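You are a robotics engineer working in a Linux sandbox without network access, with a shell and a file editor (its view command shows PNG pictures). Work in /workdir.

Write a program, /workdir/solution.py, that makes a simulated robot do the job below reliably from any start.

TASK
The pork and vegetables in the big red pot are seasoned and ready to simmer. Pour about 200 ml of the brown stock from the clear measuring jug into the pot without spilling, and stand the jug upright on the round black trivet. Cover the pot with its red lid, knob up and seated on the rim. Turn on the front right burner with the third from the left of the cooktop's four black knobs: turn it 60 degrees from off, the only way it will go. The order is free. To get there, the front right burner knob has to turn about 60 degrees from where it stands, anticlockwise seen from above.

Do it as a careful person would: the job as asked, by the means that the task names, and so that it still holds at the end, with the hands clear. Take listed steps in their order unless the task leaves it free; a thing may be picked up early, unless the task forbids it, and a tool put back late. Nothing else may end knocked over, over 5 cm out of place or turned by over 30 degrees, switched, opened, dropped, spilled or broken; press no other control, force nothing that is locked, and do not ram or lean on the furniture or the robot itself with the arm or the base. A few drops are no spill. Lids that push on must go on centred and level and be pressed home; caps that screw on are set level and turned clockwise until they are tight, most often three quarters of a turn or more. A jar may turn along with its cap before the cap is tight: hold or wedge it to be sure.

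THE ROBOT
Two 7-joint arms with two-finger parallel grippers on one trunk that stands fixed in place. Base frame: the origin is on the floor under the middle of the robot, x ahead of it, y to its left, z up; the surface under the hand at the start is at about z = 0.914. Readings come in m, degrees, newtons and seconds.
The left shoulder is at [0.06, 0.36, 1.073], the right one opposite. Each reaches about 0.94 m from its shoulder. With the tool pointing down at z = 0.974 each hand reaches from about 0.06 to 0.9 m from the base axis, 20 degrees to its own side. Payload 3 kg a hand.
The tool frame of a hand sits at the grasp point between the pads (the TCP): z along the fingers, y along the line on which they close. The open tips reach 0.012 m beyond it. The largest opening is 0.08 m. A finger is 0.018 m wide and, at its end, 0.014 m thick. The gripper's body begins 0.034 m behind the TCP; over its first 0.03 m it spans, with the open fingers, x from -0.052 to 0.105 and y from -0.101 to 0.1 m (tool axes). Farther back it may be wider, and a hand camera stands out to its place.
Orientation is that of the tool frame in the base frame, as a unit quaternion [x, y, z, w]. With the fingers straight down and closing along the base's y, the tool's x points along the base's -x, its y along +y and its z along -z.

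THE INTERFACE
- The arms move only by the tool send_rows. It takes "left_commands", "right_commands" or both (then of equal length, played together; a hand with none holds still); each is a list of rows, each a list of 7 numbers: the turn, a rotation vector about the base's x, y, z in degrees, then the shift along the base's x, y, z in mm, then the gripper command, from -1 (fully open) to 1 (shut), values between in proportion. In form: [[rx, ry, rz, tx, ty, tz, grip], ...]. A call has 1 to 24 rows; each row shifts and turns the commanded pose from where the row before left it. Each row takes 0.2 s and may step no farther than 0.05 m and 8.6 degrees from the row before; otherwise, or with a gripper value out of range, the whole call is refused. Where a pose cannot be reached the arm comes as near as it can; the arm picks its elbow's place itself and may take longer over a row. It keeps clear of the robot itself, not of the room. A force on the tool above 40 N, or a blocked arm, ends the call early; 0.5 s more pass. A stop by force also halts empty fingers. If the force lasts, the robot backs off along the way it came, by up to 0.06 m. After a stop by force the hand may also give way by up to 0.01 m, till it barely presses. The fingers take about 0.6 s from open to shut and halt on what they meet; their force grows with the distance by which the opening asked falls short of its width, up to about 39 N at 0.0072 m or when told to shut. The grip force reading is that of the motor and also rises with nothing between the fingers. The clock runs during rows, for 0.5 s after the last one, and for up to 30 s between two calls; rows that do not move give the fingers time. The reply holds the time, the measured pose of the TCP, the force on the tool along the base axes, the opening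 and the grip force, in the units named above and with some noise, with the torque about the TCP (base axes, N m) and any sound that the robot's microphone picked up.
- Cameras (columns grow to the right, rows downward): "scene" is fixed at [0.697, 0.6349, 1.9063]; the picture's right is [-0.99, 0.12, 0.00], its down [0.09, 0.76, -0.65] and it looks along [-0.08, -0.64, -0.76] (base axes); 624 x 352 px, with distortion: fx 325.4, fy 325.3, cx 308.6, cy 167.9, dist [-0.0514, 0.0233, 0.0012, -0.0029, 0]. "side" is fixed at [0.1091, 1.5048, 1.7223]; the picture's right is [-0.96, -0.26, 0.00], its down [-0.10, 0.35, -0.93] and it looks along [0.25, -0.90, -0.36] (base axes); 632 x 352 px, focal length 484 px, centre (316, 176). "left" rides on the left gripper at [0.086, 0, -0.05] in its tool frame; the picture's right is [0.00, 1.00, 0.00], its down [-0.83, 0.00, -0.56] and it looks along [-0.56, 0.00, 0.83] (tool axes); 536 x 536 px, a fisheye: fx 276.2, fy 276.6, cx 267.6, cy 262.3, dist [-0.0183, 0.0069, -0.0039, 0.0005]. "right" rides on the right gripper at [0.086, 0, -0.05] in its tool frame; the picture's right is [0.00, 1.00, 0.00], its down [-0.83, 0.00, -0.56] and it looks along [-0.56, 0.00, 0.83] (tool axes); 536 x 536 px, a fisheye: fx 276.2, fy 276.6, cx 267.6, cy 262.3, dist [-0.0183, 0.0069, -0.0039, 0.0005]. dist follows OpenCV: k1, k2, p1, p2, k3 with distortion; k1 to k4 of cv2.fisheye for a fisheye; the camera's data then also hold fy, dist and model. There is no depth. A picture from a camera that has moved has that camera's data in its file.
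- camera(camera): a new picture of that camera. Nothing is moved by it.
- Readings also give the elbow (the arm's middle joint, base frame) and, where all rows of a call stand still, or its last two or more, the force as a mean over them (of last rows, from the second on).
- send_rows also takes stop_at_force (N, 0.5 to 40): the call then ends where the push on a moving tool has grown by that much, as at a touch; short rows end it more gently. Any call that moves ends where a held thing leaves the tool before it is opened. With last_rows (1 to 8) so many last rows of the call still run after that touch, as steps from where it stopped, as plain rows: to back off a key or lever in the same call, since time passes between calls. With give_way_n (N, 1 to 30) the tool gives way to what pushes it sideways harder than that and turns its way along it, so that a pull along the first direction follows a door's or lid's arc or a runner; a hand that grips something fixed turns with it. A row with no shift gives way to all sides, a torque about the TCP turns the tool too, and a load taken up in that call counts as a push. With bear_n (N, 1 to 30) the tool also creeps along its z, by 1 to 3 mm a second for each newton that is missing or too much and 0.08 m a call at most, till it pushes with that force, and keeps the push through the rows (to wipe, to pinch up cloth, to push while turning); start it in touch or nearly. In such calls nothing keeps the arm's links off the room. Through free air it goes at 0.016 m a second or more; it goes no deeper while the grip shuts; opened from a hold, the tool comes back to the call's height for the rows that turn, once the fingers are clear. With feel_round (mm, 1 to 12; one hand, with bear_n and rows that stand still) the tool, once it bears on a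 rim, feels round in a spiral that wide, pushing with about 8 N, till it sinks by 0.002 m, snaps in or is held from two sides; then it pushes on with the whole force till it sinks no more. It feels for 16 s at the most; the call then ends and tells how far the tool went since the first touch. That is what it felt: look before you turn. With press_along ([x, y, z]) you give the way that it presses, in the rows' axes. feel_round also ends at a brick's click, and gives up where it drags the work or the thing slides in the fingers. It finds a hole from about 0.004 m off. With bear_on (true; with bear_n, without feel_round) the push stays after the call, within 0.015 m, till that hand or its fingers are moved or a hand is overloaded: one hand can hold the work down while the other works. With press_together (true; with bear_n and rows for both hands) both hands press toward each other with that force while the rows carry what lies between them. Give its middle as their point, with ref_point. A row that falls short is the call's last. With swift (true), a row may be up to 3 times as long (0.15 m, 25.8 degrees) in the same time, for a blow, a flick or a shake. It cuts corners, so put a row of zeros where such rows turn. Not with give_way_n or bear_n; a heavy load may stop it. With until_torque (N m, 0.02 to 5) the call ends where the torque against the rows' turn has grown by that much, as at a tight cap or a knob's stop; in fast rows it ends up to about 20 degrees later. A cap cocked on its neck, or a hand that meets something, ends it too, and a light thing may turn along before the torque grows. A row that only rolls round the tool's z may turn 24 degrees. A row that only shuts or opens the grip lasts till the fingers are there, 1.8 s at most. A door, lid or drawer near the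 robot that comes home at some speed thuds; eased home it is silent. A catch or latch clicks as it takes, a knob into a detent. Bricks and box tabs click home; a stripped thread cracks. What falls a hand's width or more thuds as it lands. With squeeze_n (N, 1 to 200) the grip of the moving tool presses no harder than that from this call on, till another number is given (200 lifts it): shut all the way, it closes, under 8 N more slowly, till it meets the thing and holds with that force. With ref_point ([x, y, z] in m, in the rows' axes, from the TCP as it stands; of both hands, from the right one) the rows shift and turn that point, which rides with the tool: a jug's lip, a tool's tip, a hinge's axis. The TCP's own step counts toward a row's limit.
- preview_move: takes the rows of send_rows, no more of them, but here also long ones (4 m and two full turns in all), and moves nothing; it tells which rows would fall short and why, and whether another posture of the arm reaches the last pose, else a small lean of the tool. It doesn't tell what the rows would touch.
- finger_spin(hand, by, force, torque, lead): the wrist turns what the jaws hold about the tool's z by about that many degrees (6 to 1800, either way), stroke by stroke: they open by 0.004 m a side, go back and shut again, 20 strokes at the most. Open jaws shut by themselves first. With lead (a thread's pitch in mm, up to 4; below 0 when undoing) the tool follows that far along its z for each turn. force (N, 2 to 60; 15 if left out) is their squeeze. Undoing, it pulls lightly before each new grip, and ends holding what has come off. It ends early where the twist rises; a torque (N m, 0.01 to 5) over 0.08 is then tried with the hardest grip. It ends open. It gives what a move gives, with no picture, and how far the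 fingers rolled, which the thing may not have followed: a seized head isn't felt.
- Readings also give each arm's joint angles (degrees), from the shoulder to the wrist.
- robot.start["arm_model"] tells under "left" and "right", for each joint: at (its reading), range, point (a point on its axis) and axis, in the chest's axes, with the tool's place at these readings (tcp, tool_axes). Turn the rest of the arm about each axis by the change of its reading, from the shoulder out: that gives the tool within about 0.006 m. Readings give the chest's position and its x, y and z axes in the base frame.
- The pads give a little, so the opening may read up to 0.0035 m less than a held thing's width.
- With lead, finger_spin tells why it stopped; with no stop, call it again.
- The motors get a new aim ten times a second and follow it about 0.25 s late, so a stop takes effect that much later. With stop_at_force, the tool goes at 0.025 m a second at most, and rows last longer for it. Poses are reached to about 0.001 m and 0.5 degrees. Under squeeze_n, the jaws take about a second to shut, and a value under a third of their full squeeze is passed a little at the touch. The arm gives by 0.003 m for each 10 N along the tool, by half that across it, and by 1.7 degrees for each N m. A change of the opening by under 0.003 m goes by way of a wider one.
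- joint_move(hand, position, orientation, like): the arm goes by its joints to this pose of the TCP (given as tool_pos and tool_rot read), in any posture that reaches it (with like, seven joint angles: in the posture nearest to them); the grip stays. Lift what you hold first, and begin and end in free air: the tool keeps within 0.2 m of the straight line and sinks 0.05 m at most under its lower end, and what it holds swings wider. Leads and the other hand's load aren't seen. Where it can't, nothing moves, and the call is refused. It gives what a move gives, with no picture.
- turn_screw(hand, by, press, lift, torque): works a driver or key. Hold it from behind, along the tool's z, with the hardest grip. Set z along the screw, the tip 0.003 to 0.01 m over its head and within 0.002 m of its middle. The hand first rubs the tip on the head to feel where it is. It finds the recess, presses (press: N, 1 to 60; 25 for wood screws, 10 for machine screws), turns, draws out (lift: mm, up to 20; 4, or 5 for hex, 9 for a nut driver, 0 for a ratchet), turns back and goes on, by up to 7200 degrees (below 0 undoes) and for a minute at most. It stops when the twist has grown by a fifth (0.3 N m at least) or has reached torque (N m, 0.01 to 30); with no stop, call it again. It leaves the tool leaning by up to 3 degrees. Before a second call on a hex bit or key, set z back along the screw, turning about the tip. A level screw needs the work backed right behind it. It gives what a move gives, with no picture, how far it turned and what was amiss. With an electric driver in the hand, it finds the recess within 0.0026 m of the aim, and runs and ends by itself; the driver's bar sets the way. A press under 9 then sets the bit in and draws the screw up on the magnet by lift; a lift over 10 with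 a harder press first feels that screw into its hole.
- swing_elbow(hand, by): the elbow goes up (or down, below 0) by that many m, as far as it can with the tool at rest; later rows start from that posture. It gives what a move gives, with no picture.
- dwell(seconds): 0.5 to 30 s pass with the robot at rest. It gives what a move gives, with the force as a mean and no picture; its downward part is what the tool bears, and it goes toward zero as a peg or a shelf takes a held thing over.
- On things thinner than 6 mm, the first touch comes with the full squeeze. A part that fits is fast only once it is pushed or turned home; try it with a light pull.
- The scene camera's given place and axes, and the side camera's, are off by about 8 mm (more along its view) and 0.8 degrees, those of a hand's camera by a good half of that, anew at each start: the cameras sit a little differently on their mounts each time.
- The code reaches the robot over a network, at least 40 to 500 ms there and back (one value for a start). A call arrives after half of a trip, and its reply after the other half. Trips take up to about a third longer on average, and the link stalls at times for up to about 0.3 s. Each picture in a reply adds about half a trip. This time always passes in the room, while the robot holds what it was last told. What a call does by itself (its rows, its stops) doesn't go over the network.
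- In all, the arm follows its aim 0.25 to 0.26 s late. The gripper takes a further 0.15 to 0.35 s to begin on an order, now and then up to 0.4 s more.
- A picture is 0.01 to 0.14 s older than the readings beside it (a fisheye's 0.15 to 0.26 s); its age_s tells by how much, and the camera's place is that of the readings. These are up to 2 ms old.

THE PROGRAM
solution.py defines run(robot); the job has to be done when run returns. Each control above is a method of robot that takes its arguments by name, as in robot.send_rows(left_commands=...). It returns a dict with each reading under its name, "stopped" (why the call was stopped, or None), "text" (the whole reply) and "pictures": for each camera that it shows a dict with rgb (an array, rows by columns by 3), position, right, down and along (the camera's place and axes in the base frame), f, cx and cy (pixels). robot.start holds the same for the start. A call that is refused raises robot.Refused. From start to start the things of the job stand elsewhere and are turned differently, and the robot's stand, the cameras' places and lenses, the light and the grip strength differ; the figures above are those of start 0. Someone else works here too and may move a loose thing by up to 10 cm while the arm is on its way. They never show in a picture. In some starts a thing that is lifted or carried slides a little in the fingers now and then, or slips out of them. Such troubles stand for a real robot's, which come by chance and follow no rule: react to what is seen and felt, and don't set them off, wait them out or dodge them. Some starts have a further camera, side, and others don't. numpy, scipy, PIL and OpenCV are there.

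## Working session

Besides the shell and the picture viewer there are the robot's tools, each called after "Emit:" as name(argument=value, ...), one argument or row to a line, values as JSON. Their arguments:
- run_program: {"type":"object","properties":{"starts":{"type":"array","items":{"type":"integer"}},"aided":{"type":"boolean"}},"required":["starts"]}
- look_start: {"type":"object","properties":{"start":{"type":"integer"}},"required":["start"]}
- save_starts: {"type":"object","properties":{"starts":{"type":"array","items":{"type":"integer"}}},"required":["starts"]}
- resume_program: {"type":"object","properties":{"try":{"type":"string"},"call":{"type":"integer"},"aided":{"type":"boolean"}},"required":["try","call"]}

Start 0 reads:
clock: 0.0
left_tool_pos: [0.335, 0.0221, 1.388]
left_tool_rot: [0.0, 1.0, 0.0, 0.0]
left_wrist_force: [0.1, -0.3, -0.9]
left_moment: [0.0, 0.02, 0.0]
left_gripper_width: 0.0799
left_grasp_force: 0.1
left_joint angles: [39.9, -13.6, 8.6, 85.7, 2.1, 107.8, 48.9]
left_elbow: [0.0536, 0.3461, 1.4023]
right_tool_pos: [0.4957, -0.4846, 1.3105]
right_tool_rot: [0.0, 1.0, 0.0, 0.0]
right_wrist_force: [0.3, -0.6, -0.6]
right_moment: [0.01, 0.01, 0.05]
right_gripper_width: 0.0802
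right_grasp_force: 0.1
right_joint angles: [-12.7, -16.3, -2.6, 100.9, -0.7, 95.4, -15.3]
right_elbow: [0.0516, -0.3597, 1.401]
chest position: [-0.0002, 0.0, 1.073]
chest axes: [[1.0, -0.0002, 0.0], [0.0002, 1.0, 0.0], [0.0, 0.0, 1.0]]
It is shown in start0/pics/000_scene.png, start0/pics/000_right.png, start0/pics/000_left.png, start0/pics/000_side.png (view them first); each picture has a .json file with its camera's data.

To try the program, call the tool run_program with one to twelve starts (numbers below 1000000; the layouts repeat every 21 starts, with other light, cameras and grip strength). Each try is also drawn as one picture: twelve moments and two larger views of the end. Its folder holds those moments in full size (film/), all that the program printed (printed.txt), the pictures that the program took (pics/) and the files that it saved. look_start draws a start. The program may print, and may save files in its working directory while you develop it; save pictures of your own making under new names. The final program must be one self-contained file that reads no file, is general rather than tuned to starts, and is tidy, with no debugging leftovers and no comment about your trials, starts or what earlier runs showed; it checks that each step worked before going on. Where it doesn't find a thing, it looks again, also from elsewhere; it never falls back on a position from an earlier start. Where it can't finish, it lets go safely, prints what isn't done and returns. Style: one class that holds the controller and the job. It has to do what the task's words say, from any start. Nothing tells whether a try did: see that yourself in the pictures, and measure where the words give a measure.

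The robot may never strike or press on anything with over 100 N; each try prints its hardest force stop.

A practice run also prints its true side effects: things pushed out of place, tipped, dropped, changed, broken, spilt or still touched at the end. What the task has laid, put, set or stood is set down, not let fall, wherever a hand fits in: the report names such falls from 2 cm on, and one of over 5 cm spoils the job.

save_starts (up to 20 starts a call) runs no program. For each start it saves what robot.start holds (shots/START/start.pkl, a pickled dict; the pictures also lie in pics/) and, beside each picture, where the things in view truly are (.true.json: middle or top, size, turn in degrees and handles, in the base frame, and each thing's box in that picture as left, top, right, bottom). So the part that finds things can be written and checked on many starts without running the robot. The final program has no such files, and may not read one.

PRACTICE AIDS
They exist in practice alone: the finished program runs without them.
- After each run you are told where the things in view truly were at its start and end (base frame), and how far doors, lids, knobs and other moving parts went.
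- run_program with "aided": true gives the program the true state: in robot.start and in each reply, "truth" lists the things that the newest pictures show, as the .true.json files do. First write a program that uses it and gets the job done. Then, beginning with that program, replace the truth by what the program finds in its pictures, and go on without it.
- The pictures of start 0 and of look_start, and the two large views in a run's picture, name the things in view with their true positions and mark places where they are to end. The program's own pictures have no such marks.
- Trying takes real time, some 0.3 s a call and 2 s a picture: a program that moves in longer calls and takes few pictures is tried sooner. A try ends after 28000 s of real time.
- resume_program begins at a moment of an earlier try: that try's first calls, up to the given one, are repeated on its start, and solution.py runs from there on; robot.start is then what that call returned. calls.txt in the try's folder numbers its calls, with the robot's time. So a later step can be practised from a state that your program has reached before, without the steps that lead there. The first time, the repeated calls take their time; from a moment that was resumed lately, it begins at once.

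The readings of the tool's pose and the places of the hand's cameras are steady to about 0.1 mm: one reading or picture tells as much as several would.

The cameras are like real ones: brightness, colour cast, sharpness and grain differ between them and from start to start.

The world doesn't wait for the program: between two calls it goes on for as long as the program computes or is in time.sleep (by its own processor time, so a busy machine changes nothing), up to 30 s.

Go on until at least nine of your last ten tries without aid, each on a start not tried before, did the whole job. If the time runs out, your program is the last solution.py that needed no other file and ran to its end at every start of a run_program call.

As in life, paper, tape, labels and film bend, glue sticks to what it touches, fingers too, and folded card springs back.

```bash
cd /workdir; ls -laR . | head -50; for f in start0/pics/*.json; do echo $f; cat $f; echo; done; nproc; free -g; python3 -c "import cv2, scipy, numpy; print(cv2.__version__, scipy.__version__, numpy.__version__)"; pip list 2>/dev/null
```

```text
.:
total 16
drwxr-xr-x  4 agent agent 4096 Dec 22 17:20 .
drwxr-xr-x 22 root  root  4096 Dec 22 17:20 ..
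drwxr-xr-x  2 agent agent 4096 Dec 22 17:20 pics
drwxr-xr-x  3 agent agent 4096 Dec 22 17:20 start0

./pics:
total 8
drwxr-xr-x 2 agent agent 4096 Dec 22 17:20 .
drwxr-xr-x 4 agent agent 4096 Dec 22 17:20 ..

./start0:
total 12
drwxr-xr-x 3 agent agent 4096 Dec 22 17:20 .
drwxr-xr-x 4 agent agent 4096 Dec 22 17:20 ..
drwxr-xr-x 2 agent agent 4096 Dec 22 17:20 pics

./start0/pics:
total 1352
drwxr-xr-x 2 agent agent   4096 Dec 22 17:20 .
drwxr-xr-x 3 agent agent   4096 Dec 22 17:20 ..
-rw-r--r-- 1 agent agent    268 Jan  1  1970 000_left.json
-rw-r--r-- 1 agent agent 356854 Jan  1  1970 000_left.png
-rw-r--r-- 1 agent agent    271 Jan  1  1970 000_right.json
-rw-r--r-- 1 agent agent 348952 Jan  1  1970 000_right.png
-rw-r--r-- 1 agent agent    275 Jan  1  1970 000_scene.json
-rw-r--r-- 1 agent agent 307088 Jan  1  1970 000_scene.png
-rw-r--r-- 1 agent agent    198 Jan  1  1970 000_side.json
-rw-r--r-- 1 agent agent 337600 Jan  1  1970 000_side.png
start0/pics/000_left.json
{"position": [0.2486, 0.0212, 1.4385], "right": [-0.0016, 1.0, -0.001], "down": [0.8266, 0.0019, 0.5629], "along": [0.5629, 0.0, -0.8266], "f": 276.2, "cx": 267.6, "cy": 262.3, "fy": 276.6, "dist": [-0.0183, 0.0069, -0.0039, 0.0005], "model": "fisheye", "age_s": 0.16}
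start0/pics/000_right.json
{"position": [0.41, -0.4825, 1.3605], "right": [-0.0012, 1.0, -0.0011], "down": [0.8265, 0.0016, 0.563], "along": [0.563, -0.0002, -0.8265], "f": 276.2, "cx": 267.6, "cy": 262.3, "fy": 276.6, "dist": [-0.0183, 0.0069, -0.0039, 0.0005], "model": "fisheye", "age_s": 0.195}
start0/pics/000_scene.json
{"position": [0.697, 0.6349, 1.9063], "right": [-0.9928, 0.1195, 0.0], "down": [0.0911, 0.7565, -0.6477], "along": [-0.0774, -0.643, -0.7619], "f": 325.4, "cx": 308.6, "cy": 167.9, "fy": 325.3, "dist": [-0.0514, 0.0233, 0.0012, -0.0029, 0], "model": "radial", "age_s": 0.026}
start0/pics/000_side.json
{"position": [0.1091, 1.5048, 1.7223], "right": [-0.9644, -0.2643, 0.0], "down": [-0.096, 0.3503, -0.9317], "along": [0.2462, -0.8986, -0.3632], "f": 483.6, "cx": 316.0, "cy": 176.0, "age_s": 0.044}
2
               total        used        free      shared  buff/cache   available
Mem:               3           0           3           0           0           3
Swap:              0           0           0
4.12.0 1.16.1 2.3.5
```

View /workdir/start0/pics/000_scene.png

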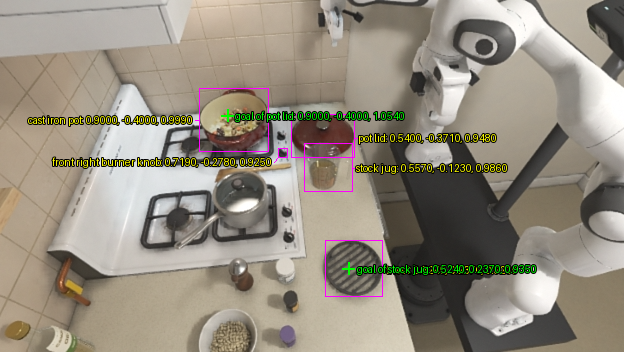

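View /workdir/start0/pics/000_right.png

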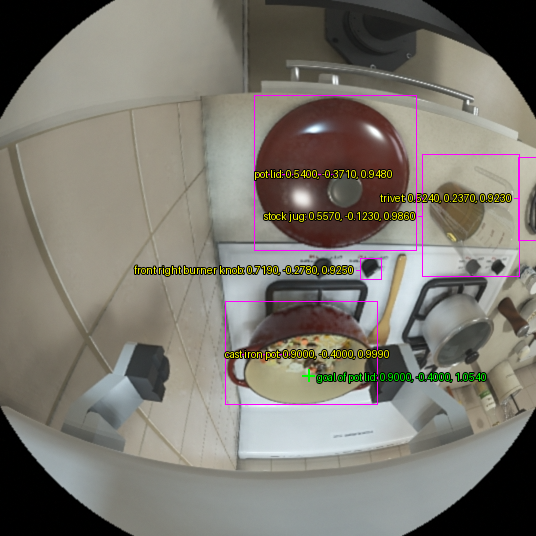

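View /workdir/start0/pics/000_left.png

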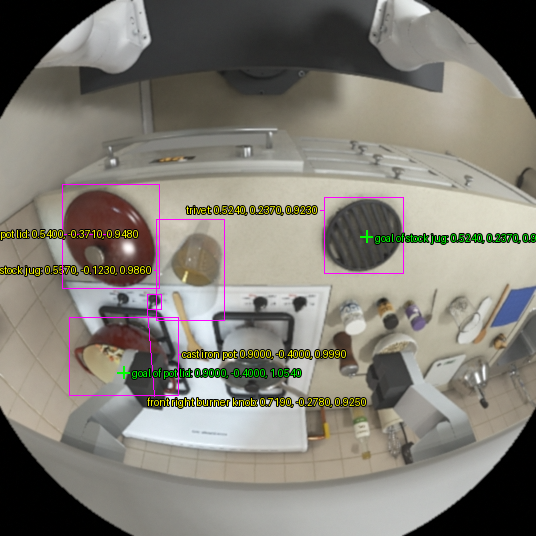

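View /workdir/start0/pics/000_side.png

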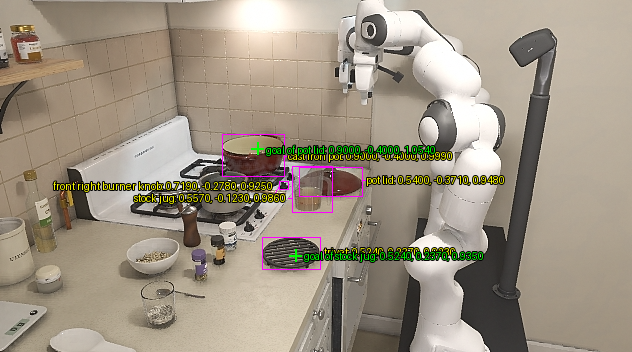

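Emit:
save_starts(
  starts=[0,1,2,3,4,5,6,7,8,9,10,11,12,13,14,15,16,17,18,19],
)

```text
shots/0: start.pkl, pics/000_scene.true.json, pics/000_right.true.json, pics/000_left.true.json, pics/000_side.true.json
shots/1: start.pkl, pics/000_scene.true.json, pics/000_right.true.json, pics/000_left.true.json, pics/000_side.true.json
shots/2: start.pkl, pics/000_scene.true.json, pics/000_right.true.json, pics/000_left.true.json, pics/000_side.true.json
shots/3: start.pkl, pics/000_scene.true.json, pics/000_right.true.json, pics/000_left.true.json, pics/000_side.true.json
shots/4: start.pkl, pics/000_scene.true.json, pics/000_right.true.json, pics/000_left.true.json, pics/000_side.true.json
shots/5: start.pkl, pics/000_scene.true.json, pics/000_right.true.json, pics/000_left.true.json, pics/000_side.true.json
shots/6: start.pkl, pics/000_scene.true.json, pics/000_right.true.json, pics/000_left.true.json, pics/000_side.true.json
shots/7: start.pkl, pics/000_scene.true.json, pics/000_right.true.json, pics/000_left.true.json, pics/000_side.true.json
shots/8: start.pkl, pics/000_scene.true.json, pics/000_right.true.json, pics/000_left.true.json, pics/000_side.true.json
shots/9: start.pkl, pics/000_scene.true.json, pics/000_right.true.json, pics/000_left.true.json, pics/000_side.true.json
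shots/10: start.pkl, pics/000_scene.true.json, pics/000_right.true.json, pics/000_left.true.json, pics/000_side.true.json
shots/11: start.pkl, pics/000_scene.true.json, pics/000_right.true.json, pics/000_left.true.json, pics/000_side.true.json
shots/12: start.pkl, pics/000_scene.true.json, pics/000_right.true.json, pics/000_left.true.json, pics/000_side.true.json
shots/13: start.pkl, pics/000_scene.true.json, pics/000_right.true.json, pics/000_left.true.json, pics/000_side.true.json
shots/14: start.pkl, pics/000_scene.true.json, pics/000_right.true.json, pics/000_left.true.json, pics/000_side.true.json
shots/15: start.pkl, pics/000_scene.true.json, pics/000_right.true.json, pics/000_left.true.json, pics/000_side.true.json
shots/16: start.pkl, pics/000_scene.true.json, pics/000_right.true.json, pics/000_left.true.json, pics/000_side.true.json
shots/17: start.pkl, pics/000_scene.true.json, pics/000_right.true.json, pics/000_left.true.json, pics/000_side.true.json
shots/18: start.pkl, pics/000_scene.true.json, pics/000_right.true.json, pics/000_left.true.json, pics/000_side.true.json
shots/19: start.pkl, pics/000_scene.true.json, pics/000_right.true.json, pics/000_left.true.json, pics/000_side.true.json
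```

Emit:
save_starts(
  starts=[20,21,22,23,24,25,26,27,28,29,30,31,32,33,34,35,36,37,38,39],
)

```text
shots/20: start.pkl, pics/000_scene.true.json, pics/000_right.true.json, pics/000_left.true.json, pics/000_side.true.json
shots/21: start.pkl, pics/000_scene.true.json, pics/000_right.true.json, pics/000_left.true.json, pics/000_side.true.json
shots/22: start.pkl, pics/000_scene.true.json, pics/000_right.true.json, pics/000_left.true.json, pics/000_side.true.json
shots/23: start.pkl, pics/000_scene.true.json, pics/000_right.true.json, pics/000_left.true.json, pics/000_side.true.json
shots/24: start.pkl, pics/000_scene.true.json, pics/000_right.true.json, pics/000_left.true.json, pics/000_side.true.json
shots/25: start.pkl, pics/000_scene.true.json, pics/000_right.true.json, pics/000_left.true.json, pics/000_side.true.json
shots/26: start.pkl, pics/000_scene.true.json, pics/000_right.true.json, pics/000_left.true.json, pics/000_side.true.json
shots/27: start.pkl, pics/000_scene.true.json, pics/000_right.true.json, pics/000_left.true.json, pics/000_side.true.json
shots/28: start.pkl, pics/000_scene.true.json, pics/000_right.true.json, pics/000_left.true.json, pics/000_side.true.json
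shots/29: start.pkl, pics/000_scene.true.json, pics/000_right.true.json, pics/000_left.true.json, pics/000_side.true.json
shots/30: start.pkl, pics/000_scene.true.json, pics/000_right.true.json, pics/000_left.true.json, pics/000_side.true.json
shots/31: start.pkl, pics/000_scene.true.json, pics/000_right.true.json, pics/000_left.true.json, pics/000_side.true.json
shots/32: start.pkl, pics/000_scene.true.json, pics/000_right.true.json, pics/000_left.true.json, pics/000_side.true.json
shots/33: start.pkl, pics/000_scene.true.json, pics/000_right.true.json, pics/000_left.true.json, pics/000_side.true.json
shots/34: start.pkl, pics/000_scene.true.json, pics/000_right.true.json, pics/000_left.true.json, pics/000_side.true.json
shots/35: start.pkl, pics/000_scene.true.json, pics/000_right.true.json, pics/000_left.true.json, pics/000_side.true.json
shots/36: start.pkl, pics/000_scene.true.json, pics/000_right.true.json, pics/000_left.true.json, pics/000_side.true.json
shots/37: start.pkl, pics/000_scene.true.json, pics/000_right.true.json, pics/000_left.true.json, pics/000_side.true.json
shots/38: start.pkl, pics/000_scene.true.json, pics/000_right.true.json, pics/000_left.true.json, pics/000_side.true.json
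shots/39: start.pkl, pics/000_scene.true.json, pics/000_right.true.json, pics/000_left.true.json, pics/000_side.true.json
```

```bash
cd /workdir; ls -R shots/0; for f in shots/0/pics/*.true.json; do echo $f; cat $f; echo; done; python3 -c "
import pickle
d=pickle.load(open('shots/0/start.pkl','rb'))
for k,v in d.items():
    if k=='pictures':
        for c,p in v.items(): print(c,{a:(b if a!='rgb' else b.shape) for a,b in p.items()})
    else: print(k,':',v)
"
```

```text
shots/0:
pics
start.pkl

shots/0/pics:
000_left.json
000_left.png
000_left.true.json
000_right.json
000_right.png
000_right.true.json
000_scene.json
000_scene.png
000_scene.true.json
000_side.json
000_side.png
000_side.true.json
shots/0/pics/000_left.true.json
{"time_s": 0.0, "things": [{"name": "stock jug", "centre": [0.557, -0.123, 0.986], "size": [0.173, 0.12, 0.145], "yaw": 163.0, "tilt": 0, "foot_top_z": [0.914, 1.059], "handles": [[0.48, -0.1, 0.994]], "box": [156, 219, 224, 320]}, {"name": "cast iron pot", "centre": [0.9, -0.4, 0.999], "size": [0.339, 0.272, 0.11], "yaw": -98.0, "tilt": 0, "foot_top_z": [0.944, 1.054], "handles": [[0.879, -0.562, 1.046], [0.921, -0.239, 1.046]], "box": [69, 317, 178, 395]}, {"name": "trivet", "centre": [0.524, 0.237, 0.923], "size": [0.18, 0.18, 0.018], "yaw": 30.0, "tilt": 0, "foot_top_z": [0.914, 0.932], "box": [324, 197, 403, 273]}, {"name": "pot lid", "centre": [0.54, -0.371, 0.948], "size": [0.272, 0.272, 0.068], "yaw": -90.0, "tilt": 0, "foot_top_z": [0.914, 0.982], "handles": [[0.54, -0.371, 0.977]], "box": [62, 184, 159, 288]}, {"name": "red pot rim", "top": [0.9, -0.4, 1.054], "size": [0.28, 0.28], "yaw": -90.0}, {"name": "front right burner knob", "centre": [0.719, -0.278, 0.925], "handles": [[0.719, -0.278, 0.934]], "moves": "turns", "axis": [0.0, 0.0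, 1.0], "pivot": [0.719, -0.278, 0.916], "now": 0.0, "shut_open": [0.0, 150.0], "box": [147, 294, 161, 309]}]}
shots/0/pics/000_right.true.json
{"time_s": 0.0, "things": [{"name": "stock jug", "centre": [0.557, -0.123, 0.986], "size": [0.173, 0.12, 0.145], "yaw": 163.0, "tilt": 0, "foot_top_z": [0.914, 1.059], "handles": [[0.48, -0.1, 0.994]], "box": [422, 154, 519, 276]}, {"name": "cast iron pot", "centre": [0.9, -0.4, 0.999], "size": [0.339, 0.272, 0.11], "yaw": -98.0, "tilt": 0, "foot_top_z": [0.944, 1.054], "handles": [[0.879, -0.562, 1.046], [0.921, -0.239, 1.046]], "box": [225, 301, 377, 404]}, {"name": "trivet", "centre": [0.524, 0.237, 0.923], "size": [0.18, 0.18, 0.018], "yaw": 30.0, "tilt": 0, "foot_top_z": [0.914, 0.932], "box": [518, 157, 571, 240]}, {"name": "pot lid", "centre": [0.54, -0.371, 0.948], "size": [0.272, 0.272, 0.068], "yaw": -90.0, "tilt": 0, "foot_top_z": [0.914, 0.982], "handles": [[0.54, -0.371, 0.977]], "box": [254, 95, 416, 250]}, {"name": "red pot rim", "top": [0.9, -0.4, 1.054], "size": [0.28, 0.28], "yaw": -90.0}, {"name": "front right burner knob", "centre": [0.719, -0.278, 0.925], "handles": [[0.719, -0.278, 0.934]], "moves": "turns", "axis": [0.0, 0.0, 1.0], "pivot": [0.719, -0.278, 0.916], "now": 0.0, "shut_open": [0.0, 150.0], "box": [360, 258, 381, 279]}]}
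shots/0/pics/000_scene.true.json
{"time_s": 0.0, "things": [{"name": "stock jug", "centre": [0.557, -0.123, 0.986], "size": [0.173, 0.12, 0.145], "yaw": 163.0, "tilt": 0, "foot_top_z": [0.914, 1.059], "handles": [[0.48, -0.1, 0.994]], "box": [304, 143, 352, 191]}, {"name": "cast iron pot", "centre": [0.9, -0.4, 0.999], "size": [0.339, 0.272, 0.11], "yaw": -98.0, "tilt": 0, "foot_top_z": [0.944, 1.054], "handles": [[0.879, -0.562, 1.046], [0.921, -0.239, 1.046]], "box": [199, 88, 268, 151]}, {"name": "trivet", "centre": [0.524, 0.237, 0.923], "size": [0.18, 0.18, 0.018], "yaw": 30.0, "tilt": 0, "foot_top_z": [0.914, 0.932], "box": [325, 240, 382, 296]}, {"name": "pot lid", "centre": [0.54, -0.371, 0.948], "size": [0.272, 0.272, 0.068], "yaw": -90.0, "tilt": 0, "foot_top_z": [0.914, 0.982], "handles": [[0.54, -0.371, 0.977]], "box": [291, 114, 354, 157]}, {"name": "red pot rim", "top": [0.9, -0.4, 1.054], "size": [0.28, 0.28], "yaw": -90.0}, {"name": "front right burner knob", "centre": [0.719, -0.278, 0.925], "handles": [[0.719, -0.278, 0.934]], "moves": "turns", "axis": [0.0, 0.0, 1.0], "pivot": [0.719, -0.278, 0.916], "now": 0.0, "shut_open": [0.0, 150.0], "box": [278, 148, 287, 157]}]}
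shots/0/pics/000_side.true.json
{"time_s": 0.0, "things": [{"name": "stock jug", "centre": [0.557, -0.123, 0.986], "size": [0.173, 0.12, 0.145], "yaw": 163.0, "tilt": 0, "foot_top_z": [0.914, 1.059], "handles": [[0.48, -0.1, 0.994]], "box": [292, 166, 332, 212]}, {"name": "cast iron pot", "centre": [0.9, -0.4, 0.999], "size": [0.339, 0.272, 0.11], "yaw": -98.0, "tilt": 0, "foot_top_z": [0.944, 1.054], "handles": [[0.879, -0.562, 1.046], [0.921, -0.239, 1.046]], "box": [222, 134, 284, 176]}, {"name": "trivet", "centre": [0.524, 0.237, 0.923], "size": [0.18, 0.18, 0.018], "yaw": 30.0, "tilt": 0, "foot_top_z": [0.914, 0.932], "box": [262, 237, 320, 269]}, {"name": "pot lid", "centre": [0.54, -0.371, 0.948], "size": [0.272, 0.272, 0.068], "yaw": -90.0, "tilt": 0, "foot_top_z": [0.914, 0.982], "handles": [[0.54, -0.371, 0.977]], "box": [299, 167, 362, 196]}, {"name": "red pot rim", "top": [0.9, -0.4, 1.054], "size": [0.28, 0.28], "yaw": -90.0}, {"name": "front right burner knob", "centre": [0.719, -0.278, 0.925], "handles": [[0.719, -0.278, 0.934]], "moves": "turns", "axis": [0.0, 0.0, 1.0], "pivot": [0.719, -0.278, 0.916], "now": 0.0, "shut_open": [0.0, 150.0], "box": [279, 181, 288, 189]}]}
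stopped : None
text : clock: 0.0
left_tool_pos: [0.335, 0.0221, 1.388]
left_tool_rot: [0.0, 1.0, 0.0, 0.0]
left_wrist_force: [0.1, -0.3, -0.9]
left_moment: [0.0, 0.02, 0.0]
left_gripper_width: 0.0799
left_grasp_force: 0.1
left_joint angles: [39.9, -13.6, 8.6, 85.7, 2.1, 107.8, 48.9]
left_elbow: [0.0536, 0.3461, 1.4023]
right_tool_pos: [0.4957, -0.4846, 1.3105]
right_tool_rot: [0.0, 1.0, 0.0, 0.0]
right_wrist_force: [0.3, -0.6, -0.6]
right_moment: [0.01, 0.01, 0.05]
right_gripper_width: 0.0802
right_grasp_force: 0.1
right_joint angles: [-12.7, -16.3, -2.6, 100.9, -0.7, 95.4, -15.3]
right_elbow: [0.0516, -0.3597, 1.401]
chest position: [-0.0002, 0.0, 1.073]
chest axes: [[1.0, -0.0002, 0.0], [0.0002, 1.0, 0.0], [0.0, 0.0, 1.0]]
clock : 0.0
left_tool_pos : [0.335, 0.0221, 1.388]
left_tool_rot : [0.0, 1.0, 0.0, 0.0]
left_wrist_force : [0.1, -0.3, -0.9]
left_moment : [0.0, 0.02, 0.0]
left_gripper_width : 0.0799
left_grasp_force : 0.1
left_joint angles : [39.9, -13.6, 8.6, 85.7, 2.1, 107.8, 48.9]
left_elbow : [0.0536, 0.3461, 1.4023]
right_tool_pos : [0.4957, -0.4846, 1.3105]
right_tool_rot : [0.0, 1.0, 0.0, 0.0]
right_wrist_force : [0.3, -0.6, -0.6]
right_moment : [0.01, 0.01, 0.05]
right_gripper_width : 0.0802
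right_grasp_force : 0.1
right_joint angles : [-12.7, -16.3, -2.6, 100.9, -0.7, 95.4, -15.3]
right_elbow : [0.0516, -0.3597, 1.401]
chest position : [-0.0002, 0.0, 1.073]
chest axes : [[1.0, -0.0002, 0.0], [0.0002, 1.0, 0.0], [0.0, 0.0, 1.0]]
scene {'position': array([0.697 , 0.6349, 1.9063]), 'right': array([-0.9928,  0.1195,  0.    ]), 'down': array([ 0.0911,  0.7565, -0.6477]), 'along': array([-0.0774, -0.643 , -0.7619]), 'f': 325.4, 'cx': 308.6, 'cy': 167.9, 'fy': 325.3, 'dist': array([-0.0514,  0.0233,  0.0012, -0.0029,  0.    ]), 'model': 'radial', 'age_s': 0.026, 'rgb': (352, 624, 3)}
right {'position': array([ 0.41  , -0.4825,  1.3605]), 'right': array([-0.0012,  1.    , -0.0011]), 'down': array([0.8265, 0.0016, 0.563 ]), 'along': array([ 5.630e-01, -2.000e-04, -8.265e-01]), 'f': 276.2, 'cx': 267.6, 'cy': 262.3, 'fy': 276.6, 'dist': array([-0.0183,  0.0069, -0.0039,  0.0005]), 'model': 'fisheye', 'age_s': 0.195, 'rgb': (536, 536, 3)}
left {'position': array([0.2486, 0.0212, 1.4385]), 'right': array([-0.0016,  1.    , -0.001 ]), 'down': array([0.8266, 0.0019, 0.5629]), 'along': array([ 0.5629,  0.    , -0.8266]), 'f': 276.2, 'cx': 267.6, 'cy': 262.3, 'fy': 276.6, 'dist': array([-0.0183,  0.0069, -0.0039,  0.0005]), 'model': 'fisheye', 'age_s': 0.16, 'rgb': (536, 536, 3)}
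side {'position': array([0.1091, 1.5048, 1.7223]), 'right': array([-0.9644, -0.2643,  0.    ]), 'down': array([-0.096 ,  0.3503, -0.9317]), 'along': array([ 0.2462, -0.8986, -0.3632]), 'f': 483.6, 'cx': 316.0, 'cy': 176.0, 'age_s': 0.044, 'rgb': (352, 632, 3)}
arm_model : {'left': {'at': [39.93, -13.6, 8.6, 85.67, 2.11, 107.76, 48.92], 'range': [[-164.0, 164.0], [-99.0, 99.0], [-164.0, 164.0], [6.0, 174.0], [-164.0, 164.0], [-33.0, 179.0], [-209.0, 119.0]], 'point': [[0.06, 0.36, 0.0], [0.06, 0.36, 0.0], [0.003, 0.4077, 0.3071], [0.0559, 0.3473, 0.3263], [0.2773, 0.0886, 0.522], [0.2773, 0.0886, 0.522], [0.3351, 0.0222, 0.415]], 'axis': [[0.0, 0.0, -1.0], [0.6419, 0.7668, 0.0], [0.1803, -0.1509, -0.972], [0.7461, 0.6649, 0.0351], [-0.6255, 0.718, -0.3052], [0.754, 0.6569, 0.0001], [-0.0001, 0.0, 1.0]], 'slides': [False, False, False, False, False, False, False], 'tcp': [0.3351, 0.0222, 0.315], 'tool_axes': [[-1.0, 0.0002, -0.0001], [0.0002, 1.0, 0.0], [0.0001, 0.0, -1.0]]}, 'right': {'at': [-12.74, -16.31, -2.58, 100.94, -0.73, 95.35, -15.27], 'range': [[-164.0, 164.0], [-99.0, 99.0], [-164.0, 164.0], [6.0, 174.0], [-164.0, 164.0], [-33.0, 179.0], [-209.0, 119.0]], 'point': [[0.06, -0.36, 0.0], [0.06, -0.36, 0.0], [-0.0266, -0.3404, 0.3033], [0.0498, -0.3615, 0.3264], [0.4109, -0.4612, 0.4444], [0.4109, -0.4612, 0.4444], [0.4957, -0.4844, 0.3374]], 'axis': [[0.0, 0.0, 1.0], [0.2205, 0.9754, 0.0], [-0.274, 0.0619, 0.9597], [0.2624, 0.9649, 0.0126], [0.9604, -0.2624, 0.0933], [0.2636, 0.9646, 0.0], [0.0, -0.0001, -1.0]], 'slides': [False, False, False, False, False, False, False], 'tcp': [0.4958, -0.4845, 0.2374], 'tool_axes': [[-1.0, 0.0002, 0.0], [0.0002, 1.0, -0.0001], [0.0, -0.0001, -1.0]]}}
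```

```bash
cd /workdir; cat > summ.py <<'E'
import pickle, json, glob, numpy as np
for s in range(40):
    d=pickle.load(open(f'shots/{s}/start.pkl','rb'))
    T={}
    for f in glob.glob(f'shots/{s}/pics/*.true.json'):
        for t in json.load(open(f))['things']: T[t['name']]=t
    j=T['stock jug'];p=T['cast iron pot'];l=T['pot lid'];t=T['trivet'];k=T.get('front right burner knob')
    print(s,'cams',len(d['pictures']),'jug',j['centre'],j['yaw'],j['handles'][0],j['size'],'pot',p['centre'],p['yaw'],'lid',l['centre'],'triv',t['centre'],'knob',k and k['centre'],k and k['now'])
print()
for s in range(40):
    d=pickle.load(open(f'shots/{s}/start.pkl','rb'))
    print(s,d['left_tool_pos'],d['right_tool_pos'],d['left_tool_rot'],d['chest position'],d['pictures']['scene']['position'],d['pictures']['scene']['f'],d['pictures']['left']['f'],d['pictures']['right']['f'], d['pictures']['left']['rgb'].shape)
E
python3 summ.py
```

```text
0 cams 4 jug [0.557, -0.123, 0.986] 163.0 [0.48, -0.1, 0.994] [0.173, 0.12, 0.145] pot [0.9, -0.4, 0.999] -98.0 lid [0.54, -0.371, 0.948] triv [0.524, 0.237, 0.923] knob [0.719, -0.278, 0.925] 0.0
1 cams 4 jug [0.461, -0.063, 0.986] -62.0 [0.499, -0.134, 0.994] [0.173, 0.12, 0.145] pot [0.85, -0.35, 0.999] -98.0 lid [0.45, -0.341, 0.948] triv [0.468, 0.365, 0.923] knob [0.669, -0.228, 0.925] 0.0
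2 cams 4 jug [0.471, -0.087, 0.986] 59.0 [0.513, -0.018, 0.994] [0.173, 0.12, 0.145] pot [0.9, -0.4, 0.999] -97.0 lid [0.523, -0.454, 0.948] triv [0.53, 0.268, 0.923] knob [0.719, -0.278, 0.925] 0.0
3 cams 4 jug [0.474, -0.166, 0.986] -80.0 [0.488, -0.246, 0.994] [0.173, 0.12, 0.145] pot [0.9, -0.45, 0.999] -98.0 lid [0.507, -0.504, 0.948] triv [0.535, 0.24, 0.923] knob [0.719, -0.328, 0.925] 0.0
4 cams 4 jug [0.525, -0.054, 0.986] 32.0 [0.593, -0.011, 0.994] [0.173, 0.12, 0.145] pot [0.95, -0.35, 0.999] -98.0 lid [0.57, -0.39, 0.948] triv [0.586, 0.322, 0.923] knob [0.769, -0.228, 0.925] 0.0
5 cams 4 jug [0.563, -0.114, 0.986] -139.0 [0.503, -0.167, 0.994] [0.173, 0.12, 0.145] pot [0.9, -0.4, 0.999] -98.0 lid [0.54, -0.371, 0.948] triv [0.55, 0.222, 0.923] knob [0.719, -0.278, 0.925] 0.0
6 cams 4 jug [0.437, -0.045, 0.986] -11.0 [0.516, -0.06, 0.994] [0.173, 0.12, 0.145] pot [0.85, -0.35, 0.999] -97.0 lid [0.49, -0.321, 0.948] triv [0.495, 0.334, 0.923] knob [0.669, -0.228, 0.925] 0.0
7 cams 4 jug [0.416, -0.1, 0.986] 68.0 [0.446, -0.026, 0.994] [0.173, 0.12, 0.145] pot [0.85, -0.4, 0.999] -97.0 lid [0.49, -0.371, 0.948] triv [0.472, 0.199, 0.923] knob [0.669, -0.278, 0.925] 0.0
8 cams 4 jug [0.478, -0.058, 0.986] 4.0 [0.558, -0.053, 0.994] [0.173, 0.12, 0.145] pot [0.9, -0.4, 0.999] -98.0 lid [0.534, -0.445, 0.948] triv [0.516, 0.214, 0.923] knob [0.719, -0.278, 0.925] 0.0
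9 cams 4 jug [0.466, -0.121, 0.986] 170.0 [0.386, -0.107, 0.994] [0.173, 0.12, 0.145] pot [0.85, -0.4, 0.999] -97.0 lid [0.471, -0.408, 0.948] triv [0.513, 0.132, 0.923] knob [0.669, -0.278, 0.925] 0.0
10 cams 4 jug [0.516, 0.017, 0.986] -142.0 [0.453, -0.032, 0.994] [0.173, 0.12, 0.145] pot [0.9, -0.4, 0.999] -98.0 lid [0.51, -0.44, 0.948] triv [0.552, 0.308, 0.923] knob [0.719, -0.278, 0.925] 0.0
11 cams 4 jug [0.591, -0.075, 0.986] -91.0 [0.59, -0.155, 0.994] [0.173, 0.12, 0.145] pot [0.95, -0.4, 0.999] -98.0 lid [0.59, -0.371, 0.948] triv [0.57, 0.145, 0.923] knob [0.769, -0.278, 0.925] 0.0
12 cams 4 jug [0.473, -0.07, 0.986] 80.0 [0.487, 0.009, 0.994] [0.173, 0.12, 0.145] pot [0.85, -0.35, 0.999] -98.0 lid [0.49, -0.321, 0.948] triv [0.437, 0.239, 0.923] knob [0.669, -0.228, 0.925] 0.0
13 cams 4 jug [0.516, 0.018, 0.986] -3.0 [0.596, 0.014, 0.994] [0.173, 0.12, 0.145] pot [0.85, -0.45, 0.999] -98.0 lid [0.472, -0.452, 0.948] triv [0.49, 0.221, 0.923] knob [0.669, -0.328, 0.925] 0.0
14 cams 4 jug [0.473, -0.073, 0.986] -173.0 [0.393, -0.083, 0.994] [0.173, 0.12, 0.145] pot [0.9, -0.35, 0.999] -97.0 lid [0.539, -0.381, 0.948] triv [0.552, 0.235, 0.923] knob [0.719, -0.228, 0.925] 0.0
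15 cams 4 jug [0.601, -0.048, 0.986] 150.0 [0.531, -0.008, 0.994] [0.173, 0.12, 0.145] pot [0.95, -0.35, 0.999] -97.0 lid [0.55, -0.334, 0.948] triv [0.606, 0.353, 0.923] knob [0.769, -0.228, 0.925] 0.0
16 cams 4 jug [0.523, -0.14, 0.986] 179.0 [0.443, -0.139, 0.994] [0.173, 0.12, 0.145] pot [0.9, -0.4, 0.999] -97.0 lid [0.539, -0.424, 0.948] triv [0.499, 0.319, 0.923] knob [0.719, -0.278, 0.925] 0.0
17 cams 4 jug [0.452, -0.081, 0.986] -4.0 [0.532, -0.087, 0.994] [0.173, 0.12, 0.145] pot [0.85, -0.35, 0.999] -97.0 lid [0.468, -0.326, 0.948] triv [0.522, 0.207, 0.923] knob [0.669, -0.228, 0.925] 0.0
18 cams 4 jug [0.49, -0.103, 0.986] -162.0 [0.414, -0.128, 0.994] [0.173, 0.12, 0.145] pot [0.9, -0.4, 0.999] -98.0 lid [0.54, -0.371, 0.948] triv [0.507, 0.132, 0.923] knob [0.719, -0.278, 0.925] 0.0
19 cams 4 jug [0.543, -0.162, 0.986] -158.0 [0.469, -0.192, 0.994] [0.173, 0.12, 0.145] pot [0.95, -0.45, 0.999] -98.0 lid [0.59, -0.421, 0.948] triv [0.58, 0.108, 0.923] knob [0.769, -0.328, 0.925] 0.0
20 cams 4 jug [0.47, -0.066, 0.986] -59.0 [0.511, -0.134, 0.994] [0.173, 0.12, 0.145] pot [0.9, -0.4, 0.999] -98.0 lid [0.54, -0.371, 0.948] triv [0.491, 0.206, 0.923] knob [0.719, -0.278, 0.925] 0.0
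21 cams 4 jug [0.557, -0.123, 0.986] 163.0 [0.48, -0.1, 0.994] [0.173, 0.12, 0.145] pot [0.9, -0.4, 0.999] -98.0 lid [0.54, -0.371, 0.948] triv [0.524, 0.237, 0.923] knob [0.719, -0.278, 0.925] 0.0
22 cams 4 jug [0.461, -0.063, 0.986] -62.0 [0.499, -0.134, 0.994] [0.173, 0.12, 0.145] pot [0.85, -0.35, 0.999] -98.0 lid [0.45, -0.341, 0.948] triv [0.468, 0.365, 0.923] knob [0.669, -0.228, 0.925] 0.0
23 cams 4 jug [0.471, -0.087, 0.986] 59.0 [0.513, -0.018, 0.994] [0.173, 0.12, 0.145] pot [0.9, -0.4, 0.999] -97.0 lid [0.523, -0.454, 0.948] triv [0.53, 0.268, 0.923] knob [0.719, -0.278, 0.925] 0.0
24 cams 4 jug [0.474, -0.166, 0.986] -80.0 [0.488, -0.245, 0.994] [0.173, 0.12, 0.145] pot [0.9, -0.45, 0.999] -97.0 lid [0.507, -0.504, 0.948] triv [0.535, 0.24, 0.923] knob [0.719, -0.328, 0.925] 0.0
25 cams 4 jug [0.525, -0.054, 0.986] 32.0 [0.593, -0.011, 0.994] [0.173, 0.12, 0.145] pot [0.95, -0.35, 0.999] -98.0 lid [0.57, -0.39, 0.948] triv [0.586, 0.322, 0.923] knob [0.769, -0.228, 0.925] 0.0
26 cams 4 jug [0.563, -0.114, 0.986] -139.0 [0.503, -0.167, 0.994] [0.173, 0.12, 0.145] pot [0.9, -0.4, 0.999] -97.0 lid [0.54, -0.371, 0.948] triv [0.55, 0.222, 0.923] knob [0.719, -0.278, 0.925] 0.0
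27 cams 4 jug [0.437, -0.045, 0.986] -11.0 [0.516, -0.06, 0.994] [0.173, 0.12, 0.145] pot [0.85, -0.35, 0.999] -98.0 lid [0.49, -0.321, 0.948] triv [0.495, 0.334, 0.923] knob [0.669, -0.228, 0.925] 0.0
28 cams 4 jug [0.416, -0.1, 0.986] 68.0 [0.446, -0.026, 0.994] [0.173, 0.12, 0.145] pot [0.85, -0.4, 0.999] -97.0 lid [0.49, -0.371, 0.948] triv [0.472, 0.199, 0.923] knob [0.669, -0.278, 0.925] 0.0
29 cams 4 jug [0.478, -0.058, 0.986] 4.0 [0.558, -0.053, 0.994] [0.173, 0.12, 0.145] pot [0.9, -0.4, 0.999] -97.0 lid [0.534, -0.445, 0.948] triv [0.516, 0.214, 0.923] knob [0.719, -0.278, 0.925] 0.0
30 cams 4 jug [0.466, -0.121, 0.986] 170.0 [0.386, -0.107, 0.994] [0.173, 0.12, 0.145] pot [0.85, -0.4, 0.999] -98.0 lid [0.471, -0.408, 0.948] triv [0.513, 0.132, 0.923] knob [0.669, -0.278, 0.925] 0.0
31 cams 4 jug [0.516, 0.017, 0.986] -142.0 [0.453, -0.032, 0.994] [0.173, 0.12, 0.145] pot [0.9, -0.4, 0.999] -98.0 lid [0.51, -0.44, 0.948] triv [0.552, 0.308, 0.923] knob [0.719, -0.278, 0.925] 0.0
32 cams 4 jug [0.591, -0.075, 0.986] -91.0 [0.59, -0.155, 0.994] [0.173, 0.12, 0.145] pot [0.95, -0.4, 0.999] -98.0 lid [0.59, -0.371, 0.948] triv [0.57, 0.145, 0.923] knob [0.769, -0.278, 0.925] 0.0
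33 cams 4 jug [0.473, -0.07, 0.986] 80.0 [0.487, 0.009, 0.994] [0.173, 0.12, 0.145] pot [0.85, -0.35, 0.999] -98.0 lid [0.49, -0.321, 0.948] triv [0.437, 0.239, 0.923] knob [0.669, -0.228, 0.925] 0.0
34 cams 4 jug [0.516, 0.018, 0.986] -3.0 [0.596, 0.014, 0.994] [0.173, 0.12, 0.145] pot [0.85, -0.45, 0.999] -97.0 lid [0.472, -0.452, 0.948] triv [0.49, 0.221, 0.923] knob [0.669, -0.328, 0.925] 0.0
35 cams 4 jug [0.473, -0.073, 0.986] -173.0 [0.393, -0.083, 0.994] [0.173, 0.12, 0.145] pot [0.9, -0.35, 0.999] -97.0 lid [0.539, -0.381, 0.948] triv [0.552, 0.235, 0.923] knob [0.719, -0.228, 0.925] 0.0
36 cams 4 jug [0.601, -0.048, 0.986] 150.0 [0.531, -0.008, 0.994] [0.173, 0.12, 0.145] pot [0.95, -0.35, 0.999] -98.0 lid [0.55, -0.334, 0.948] triv [0.606, 0.353, 0.923] knob [0.769, -0.228, 0.925] 0.0
37 cams 4 jug [0.523, -0.14, 0.986] 179.0 [0.443, -0.139, 0.994] [0.173, 0.12, 0.145] pot [0.9, -0.4, 0.999] -98.0 lid [0.539, -0.424, 0.948] triv [0.499, 0.319, 0.923] knob [0.719, -0.278, 0.925] 0.0
38 cams 4 jug [0.452, -0.081, 0.986] -4.0 [0.532, -0.087, 0.994] [0.173, 0.12, 0.145] pot [0.85, -0.35, 0.999] -97.0 lid [0.468, -0.326, 0.948] triv [0.522, 0.207, 0.923] knob [0.669, -0.228, 0.925] 0.0
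39 cams 4 jug [0.49, -0.103, 0.986] -162.0 [0.414, -0.128, 0.994] [0.173, 0.12, 0.145] pot [0.9, -0.4, 0.999] -98.0 lid [0.54, -0.371, 0.948] triv [0.507, 0.132, 0.923] knob [0.719, -0.278, 0.925] 0.0

0 [0.335, 0.0221, 1.388] [0.4957, -0.4846, 1.3105] [0.0, 1.0, 0.0, 0.0] [-0.0002, 0.0, 1.073] [0.697  0.6349 1.9063] 325.4 276.2 276.2 (536, 536, 3)
1 [0.4073, 0.0507, 1.3765] [0.3929, -0.3524, 1.285] [0.0, 1.0, 0.0, 0.0] [-0.0, -0.0, 1.0731] [0.5863 0.8978 1.7132] 324.8 276.2 276.2 (536, 536, 3)
2 [0.3357, 0.0023, 1.3733] [0.4101, -0.4155, 1.3274] [0.0, 1.0, 0.0, 0.0] [0.0001, -0.0, 1.073] [0.4961 0.7314 1.7915] 304.6 276.2 276.2 (536, 536, 3)
3 [0.4848, 0.0191, 1.3003] [0.5112, -0.4407, 1.3] [0.0, 1.0, 0.0, 0.0] [0.0001, 0.0001, 1.0731] [1.1734 0.5366 1.8319] 465.9 276.2 276.2 (536, 536, 3)
4 [0.4773, 0.0863, 1.3449] [0.5759, -0.3797, 1.317] [0.0, 1.0, 0.0, 0.0] [0.0002, 0.0, 1.0729] [0.6341 0.9977 2.1606] 413.4 276.2 276.2 (536, 536, 3)
5 [0.4104, 0.0042, 1.3347] [0.491, -0.3723, 1.3833] [0.0, 1.0, 0.0, 0.0] [0.0, -0.0001, 1.0729] [1.1959 0.4895 1.8291] 465.9 276.2 276.2 (536, 536, 3)
6 [0.4733, 0.107, 1.2848] [0.5407, -0.4051, 1.2913] [0.0, 1.0, 0.0, 0.0] [0.0, 0.0, 1.073] [0.9384 0.8191 1.716 ] 389.6 276.2 276.2 (536, 536, 3)
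7 [0.4847, 0.023, 1.2901] [0.411, -0.3398, 1.3542] [0.0, 1.0, 0.0, 0.0] [-0.0001, -0.0001, 1.0731] [0.5848 0.5118 1.9905] 340.7 276.2 276.2 (536, 536, 3)
8 [0.4823, 0.0519, 1.3265] [0.4796, -0.3747, 1.3774] [0.0, 1.0, 0.0, 0.0] [0.0, -0.0, 1.073] [0.2291 0.6795 1.6766] 295.4 276.2 276.2 (536, 536, 3)
9 [0.4847, -0.0226, 1.2855] [0.4306, -0.3797, 1.3489] [0.0, 1.0, 0.0, 0.0] [0.0001, 0.0001, 1.0732] [0.6255 0.6499 1.7622] 344.6 276.2 276.2 (536, 536, 3)
10 [0.4767, 0.0907, 1.3026] [0.4618, -0.4464, 1.3497] [0.0, 1.0, 0.0, 0.0] [-0.0, 0.0, 1.0732] [0.845  0.8153 1.7361] 349.4 276.2 276.2 (536, 536, 3)
11 [0.4851, 0.0037, 1.3008] [0.4677, -0.3611, 1.351] [0.0, 1.0, 0.0, 0.0] [0.0, -0.0, 1.0729] [0.6465 0.9616 1.9385] 448.9 276.2 276.2 (536, 536, 3)
12 [0.4838, 0.0351, 1.3193] [0.4978, -0.3554, 1.3466] [0.0, 1.0, 0.0, 0.0] [-0.0, -0.0, 1.073] [0.8385 0.6223 1.8697] 392.8 276.2 276.2 (536, 536, 3)
13 [0.4845, -0.0275, 1.2939] [0.4308, -0.4846, 1.3527] [0.0, 1.0, 0.0, 0.0] [-0.0001, -0.0001, 1.0729] [0.8899 1.0063 1.9481] 465.9 276.2 276.2 (536, 536, 3)
14 [0.4815, 0.0591, 1.3326] [0.4277, -0.3752, 1.3205] [0.0, 1.0, 0.0, 0.0] [-0.0, -0.0, 1.0729] [0.923  0.6533 1.8637] 390.2 276.2 276.2 (536, 536, 3)
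15 [0.403, 0.0783, 1.3816] [0.5275, -0.3749, 1.3724] [0.0, 1.0, 0.0, 0.0] [-0.0001, 0.0, 1.0731] [0.4059 0.7903 1.8053] 292.1 276.2 276.2 (536, 536, 3)
16 [0.4819, 0.0545, 1.3087] [0.5469, -0.3981, 1.3077] [0.0, 1.0, 0.0, 0.0] [-0.0, 0.0001, 1.0731] [1.1705 0.6236 1.8426] 465.9 276.2 276.2 (536, 536, 3)
17 [0.4827, 0.0496, 1.3336] [0.4433, -0.3021, 1.3776] [0.0, 1.0, 0.0, 0.0] [-0.0001, -0.0001, 1.0729] [0.4523 0.9347 2.0544] 437.4 276.2 276.2 (536, 536, 3)
18 [0.4102, 0.0139, 1.355] [0.4984, -0.415, 1.3018] [0.0, 1.0, 0.0, 0.0] [-0.0001, -0.0001, 1.073] [0.8093 0.5918 1.8138] 385.9 276.2 276.2 (536, 536, 3)
19 [0.4105, -0.0091, 1.3355] [0.4727, -0.4786, 1.3592] [0.0, 1.0, 0.0, 0.0] [-0.0, 0.0001, 1.073] [1.0515 0.59   1.7375] 408.0 276.2 276.2 (536, 536, 3)
20 [0.3356, 0.0149, 1.3939] [0.463, -0.4355, 1.3561] [0.0, 1.0, 0.0, 0.0] [-0.0, -0.0001, 1.073] [0.4208 0.5959 1.9181] 298.8 276.2 276.2 (536, 536, 3)
21 [0.4785, 0.0804, 1.3157] [0.5162, -0.3765, 1.3514] [0.0, 1.0, 0.0, 0.0] [-0.0002, -0.0, 1.0731] [0.8647 0.5529 1.9595] 369.6 276.2 276.2 (536, 536, 3)
22 [0.4817, 0.0598, 1.2964] [0.3609, -0.324, 1.3112] [0.0, 1.0, 0.0, 0.0] [-0.0, 0.0002, 1.0729] [1.1607 0.596  1.8498] 465.9 276.2 276.2 (536, 536, 3)
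23 [0.3357, -0.0068, 1.3686] [0.4115, -0.4053, 1.3706] [0.0, 1.0, 0.0, 0.0] [-0.0, 0.0001, 1.073] [0.7834 0.7185 1.8103] 338.9 276.2 276.2 (536, 536, 3)
24 [0.4837, 0.0377, 1.3206] [0.4341, -0.4486, 1.3096] [0.0, 1.0, 0.0, 0.0] [-0.0, 0.0, 1.0728] [0.9617 0.6745 1.8098] 381.6 276.2 276.2 (536, 536, 3)
25 [0.5144, 0.046, 1.289] [0.5037, -0.355, 1.3556] [0.0, 1.0, 0.0, 0.0] [-0.0001, 0.0001, 1.0729] [0.4844 0.8345 1.7804] 304.8 276.2 276.2 (536, 536, 3)
26 [0.4049, 0.068, 1.3881] [0.5577, -0.4106, 1.2884] [0.0, 1.0, 0.0, 0.0] [0.0001, -0.0, 1.0732] [1.0517 0.6395 1.7668] 413.8 276.2 276.2 (536, 536, 3)
27 [0.4743, 0.1019, 1.3114] [0.5085, -0.3944, 1.3705] [0.0, 1.0, 0.0, 0.0] [-0.0001, 0.0002, 1.073] [1.0277 0.9707 2.0753] 465.9 276.2 276.2 (536, 536, 3)
28 [0.3356, -0.0129, 1.3728] [0.4035, -0.4518, 1.3396] [0.0, 1.0, 0.0, 0.0] [-0.0, 0.0001, 1.0731] [0.1542 0.9301 1.957 ] 416.2 276.2 276.2 (536, 536, 3)
29 [0.4091, 0.0337, 1.3607] [0.4008, -0.3397, 1.2863] [0.0, 1.0, 0.0, 0.0] [0.0001, 0.0, 1.073] [0.742  0.4615 2.0224] 371.5 276.2 276.2 (536, 536, 3)
30 [0.4105, -0.0075, 1.3393] [0.4868, -0.4328, 1.2987] [0.0, 1.0, 0.0, 0.0] [-0.0002, -0.0001, 1.0731] [0.4481 0.5705 1.8357] 316.2 276.2 276.2 (536, 536, 3)
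31 [0.4813, 0.0602, 1.3257] [0.4762, -0.4243, 1.2922] [0.0, 1.0, 0.0, 0.0] [-0.0, 0.0, 1.0731] [1.0217 0.7966 1.6793] 393.5 276.2 276.2 (536, 536, 3)
32 [0.3358, -0.001, 1.3887] [0.4151, -0.4002, 1.3551] [0.0, 1.0, 0.0, 0.0] [0.0001, -0.0001, 1.073] [0.7824 0.8495 2.0894] 465.9 276.2 276.2 (536, 536, 3)
33 [0.4098, 0.0246, 1.3717] [0.4807, -0.4086, 1.3176] [0.0, 1.0, 0.0, 0.0] [0.0, -0.0001, 1.0729] [0.6351 0.5754 1.9457] 340.3 276.2 276.2 (536, 536, 3)
34 [0.4847, 0.025, 1.3135] [0.4273, -0.3765, 1.2866] [0.0, 1.0, 0.0, 0.0] [-0.0002, -0.0, 1.0732] [0.9559 0.9867 1.9515] 465.9 276.2 276.2 (536, 536, 3)
35 [0.4058, 0.0621, 1.391] [0.4355, -0.3929, 1.3808] [0.0, 1.0, 0.0, 0.0] [0.0001, 0.0, 1.073] [0.8622 0.6433 1.8947] 351.9 276.2 276.2 (536, 536, 3)
36 [0.4835, 0.0413, 1.3344] [0.406, -0.3348, 1.356] [0.0, 1.0, 0.0, 0.0] [0.0002, -0.0, 1.0729] [1.2668 0.6156 1.8316] 425.7 276.2 276.2 (536, 536, 3)
37 [0.4849, 0.0159, 1.3149] [0.4507, -0.4774, 1.3912] [0.0, 1.0, 0.0, 0.0] [-0.0003, 0.0001, 1.073] [0.9986 1.1448 1.865 ] 465.9 276.2 276.2 (536, 536, 3)
38 [0.4819, 0.0548, 1.3381] [0.4543, -0.3093, 1.3743] [0.0, 1.0, 0.0, 0.0] [0.0, -0.0, 1.0728] [0.7698 0.729  1.7404] 370.8 276.2 276.2 (536, 536, 3)
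39 [0.4104, -0.0074, 1.344] [0.4467, -0.3677, 1.3651] [0.0, 1.0, 0.0, 0.0] [-0.0, -0.0001, 1.073] [0.388  0.4202 1.9425] 302.0 276.2 276.2 (536, 536, 3)
```

```bash
cd /workdir; mkdir -p v; python3 -c "
from PIL import Image
import numpy as np
for name,rng in (('a',range(0,12)),('b',range(12,24))):
    W=Image.new('RGB',(624*3,352*4))
    for i,s in enumerate(rng):
        im=Image.open(f'shots/{s}/pics/000_scene.png')
        W.paste(im,((i%3)*624,(i//3)*352))
    W.save(f'v/scene_{name}.png')
"
```

```text
(no output)
```

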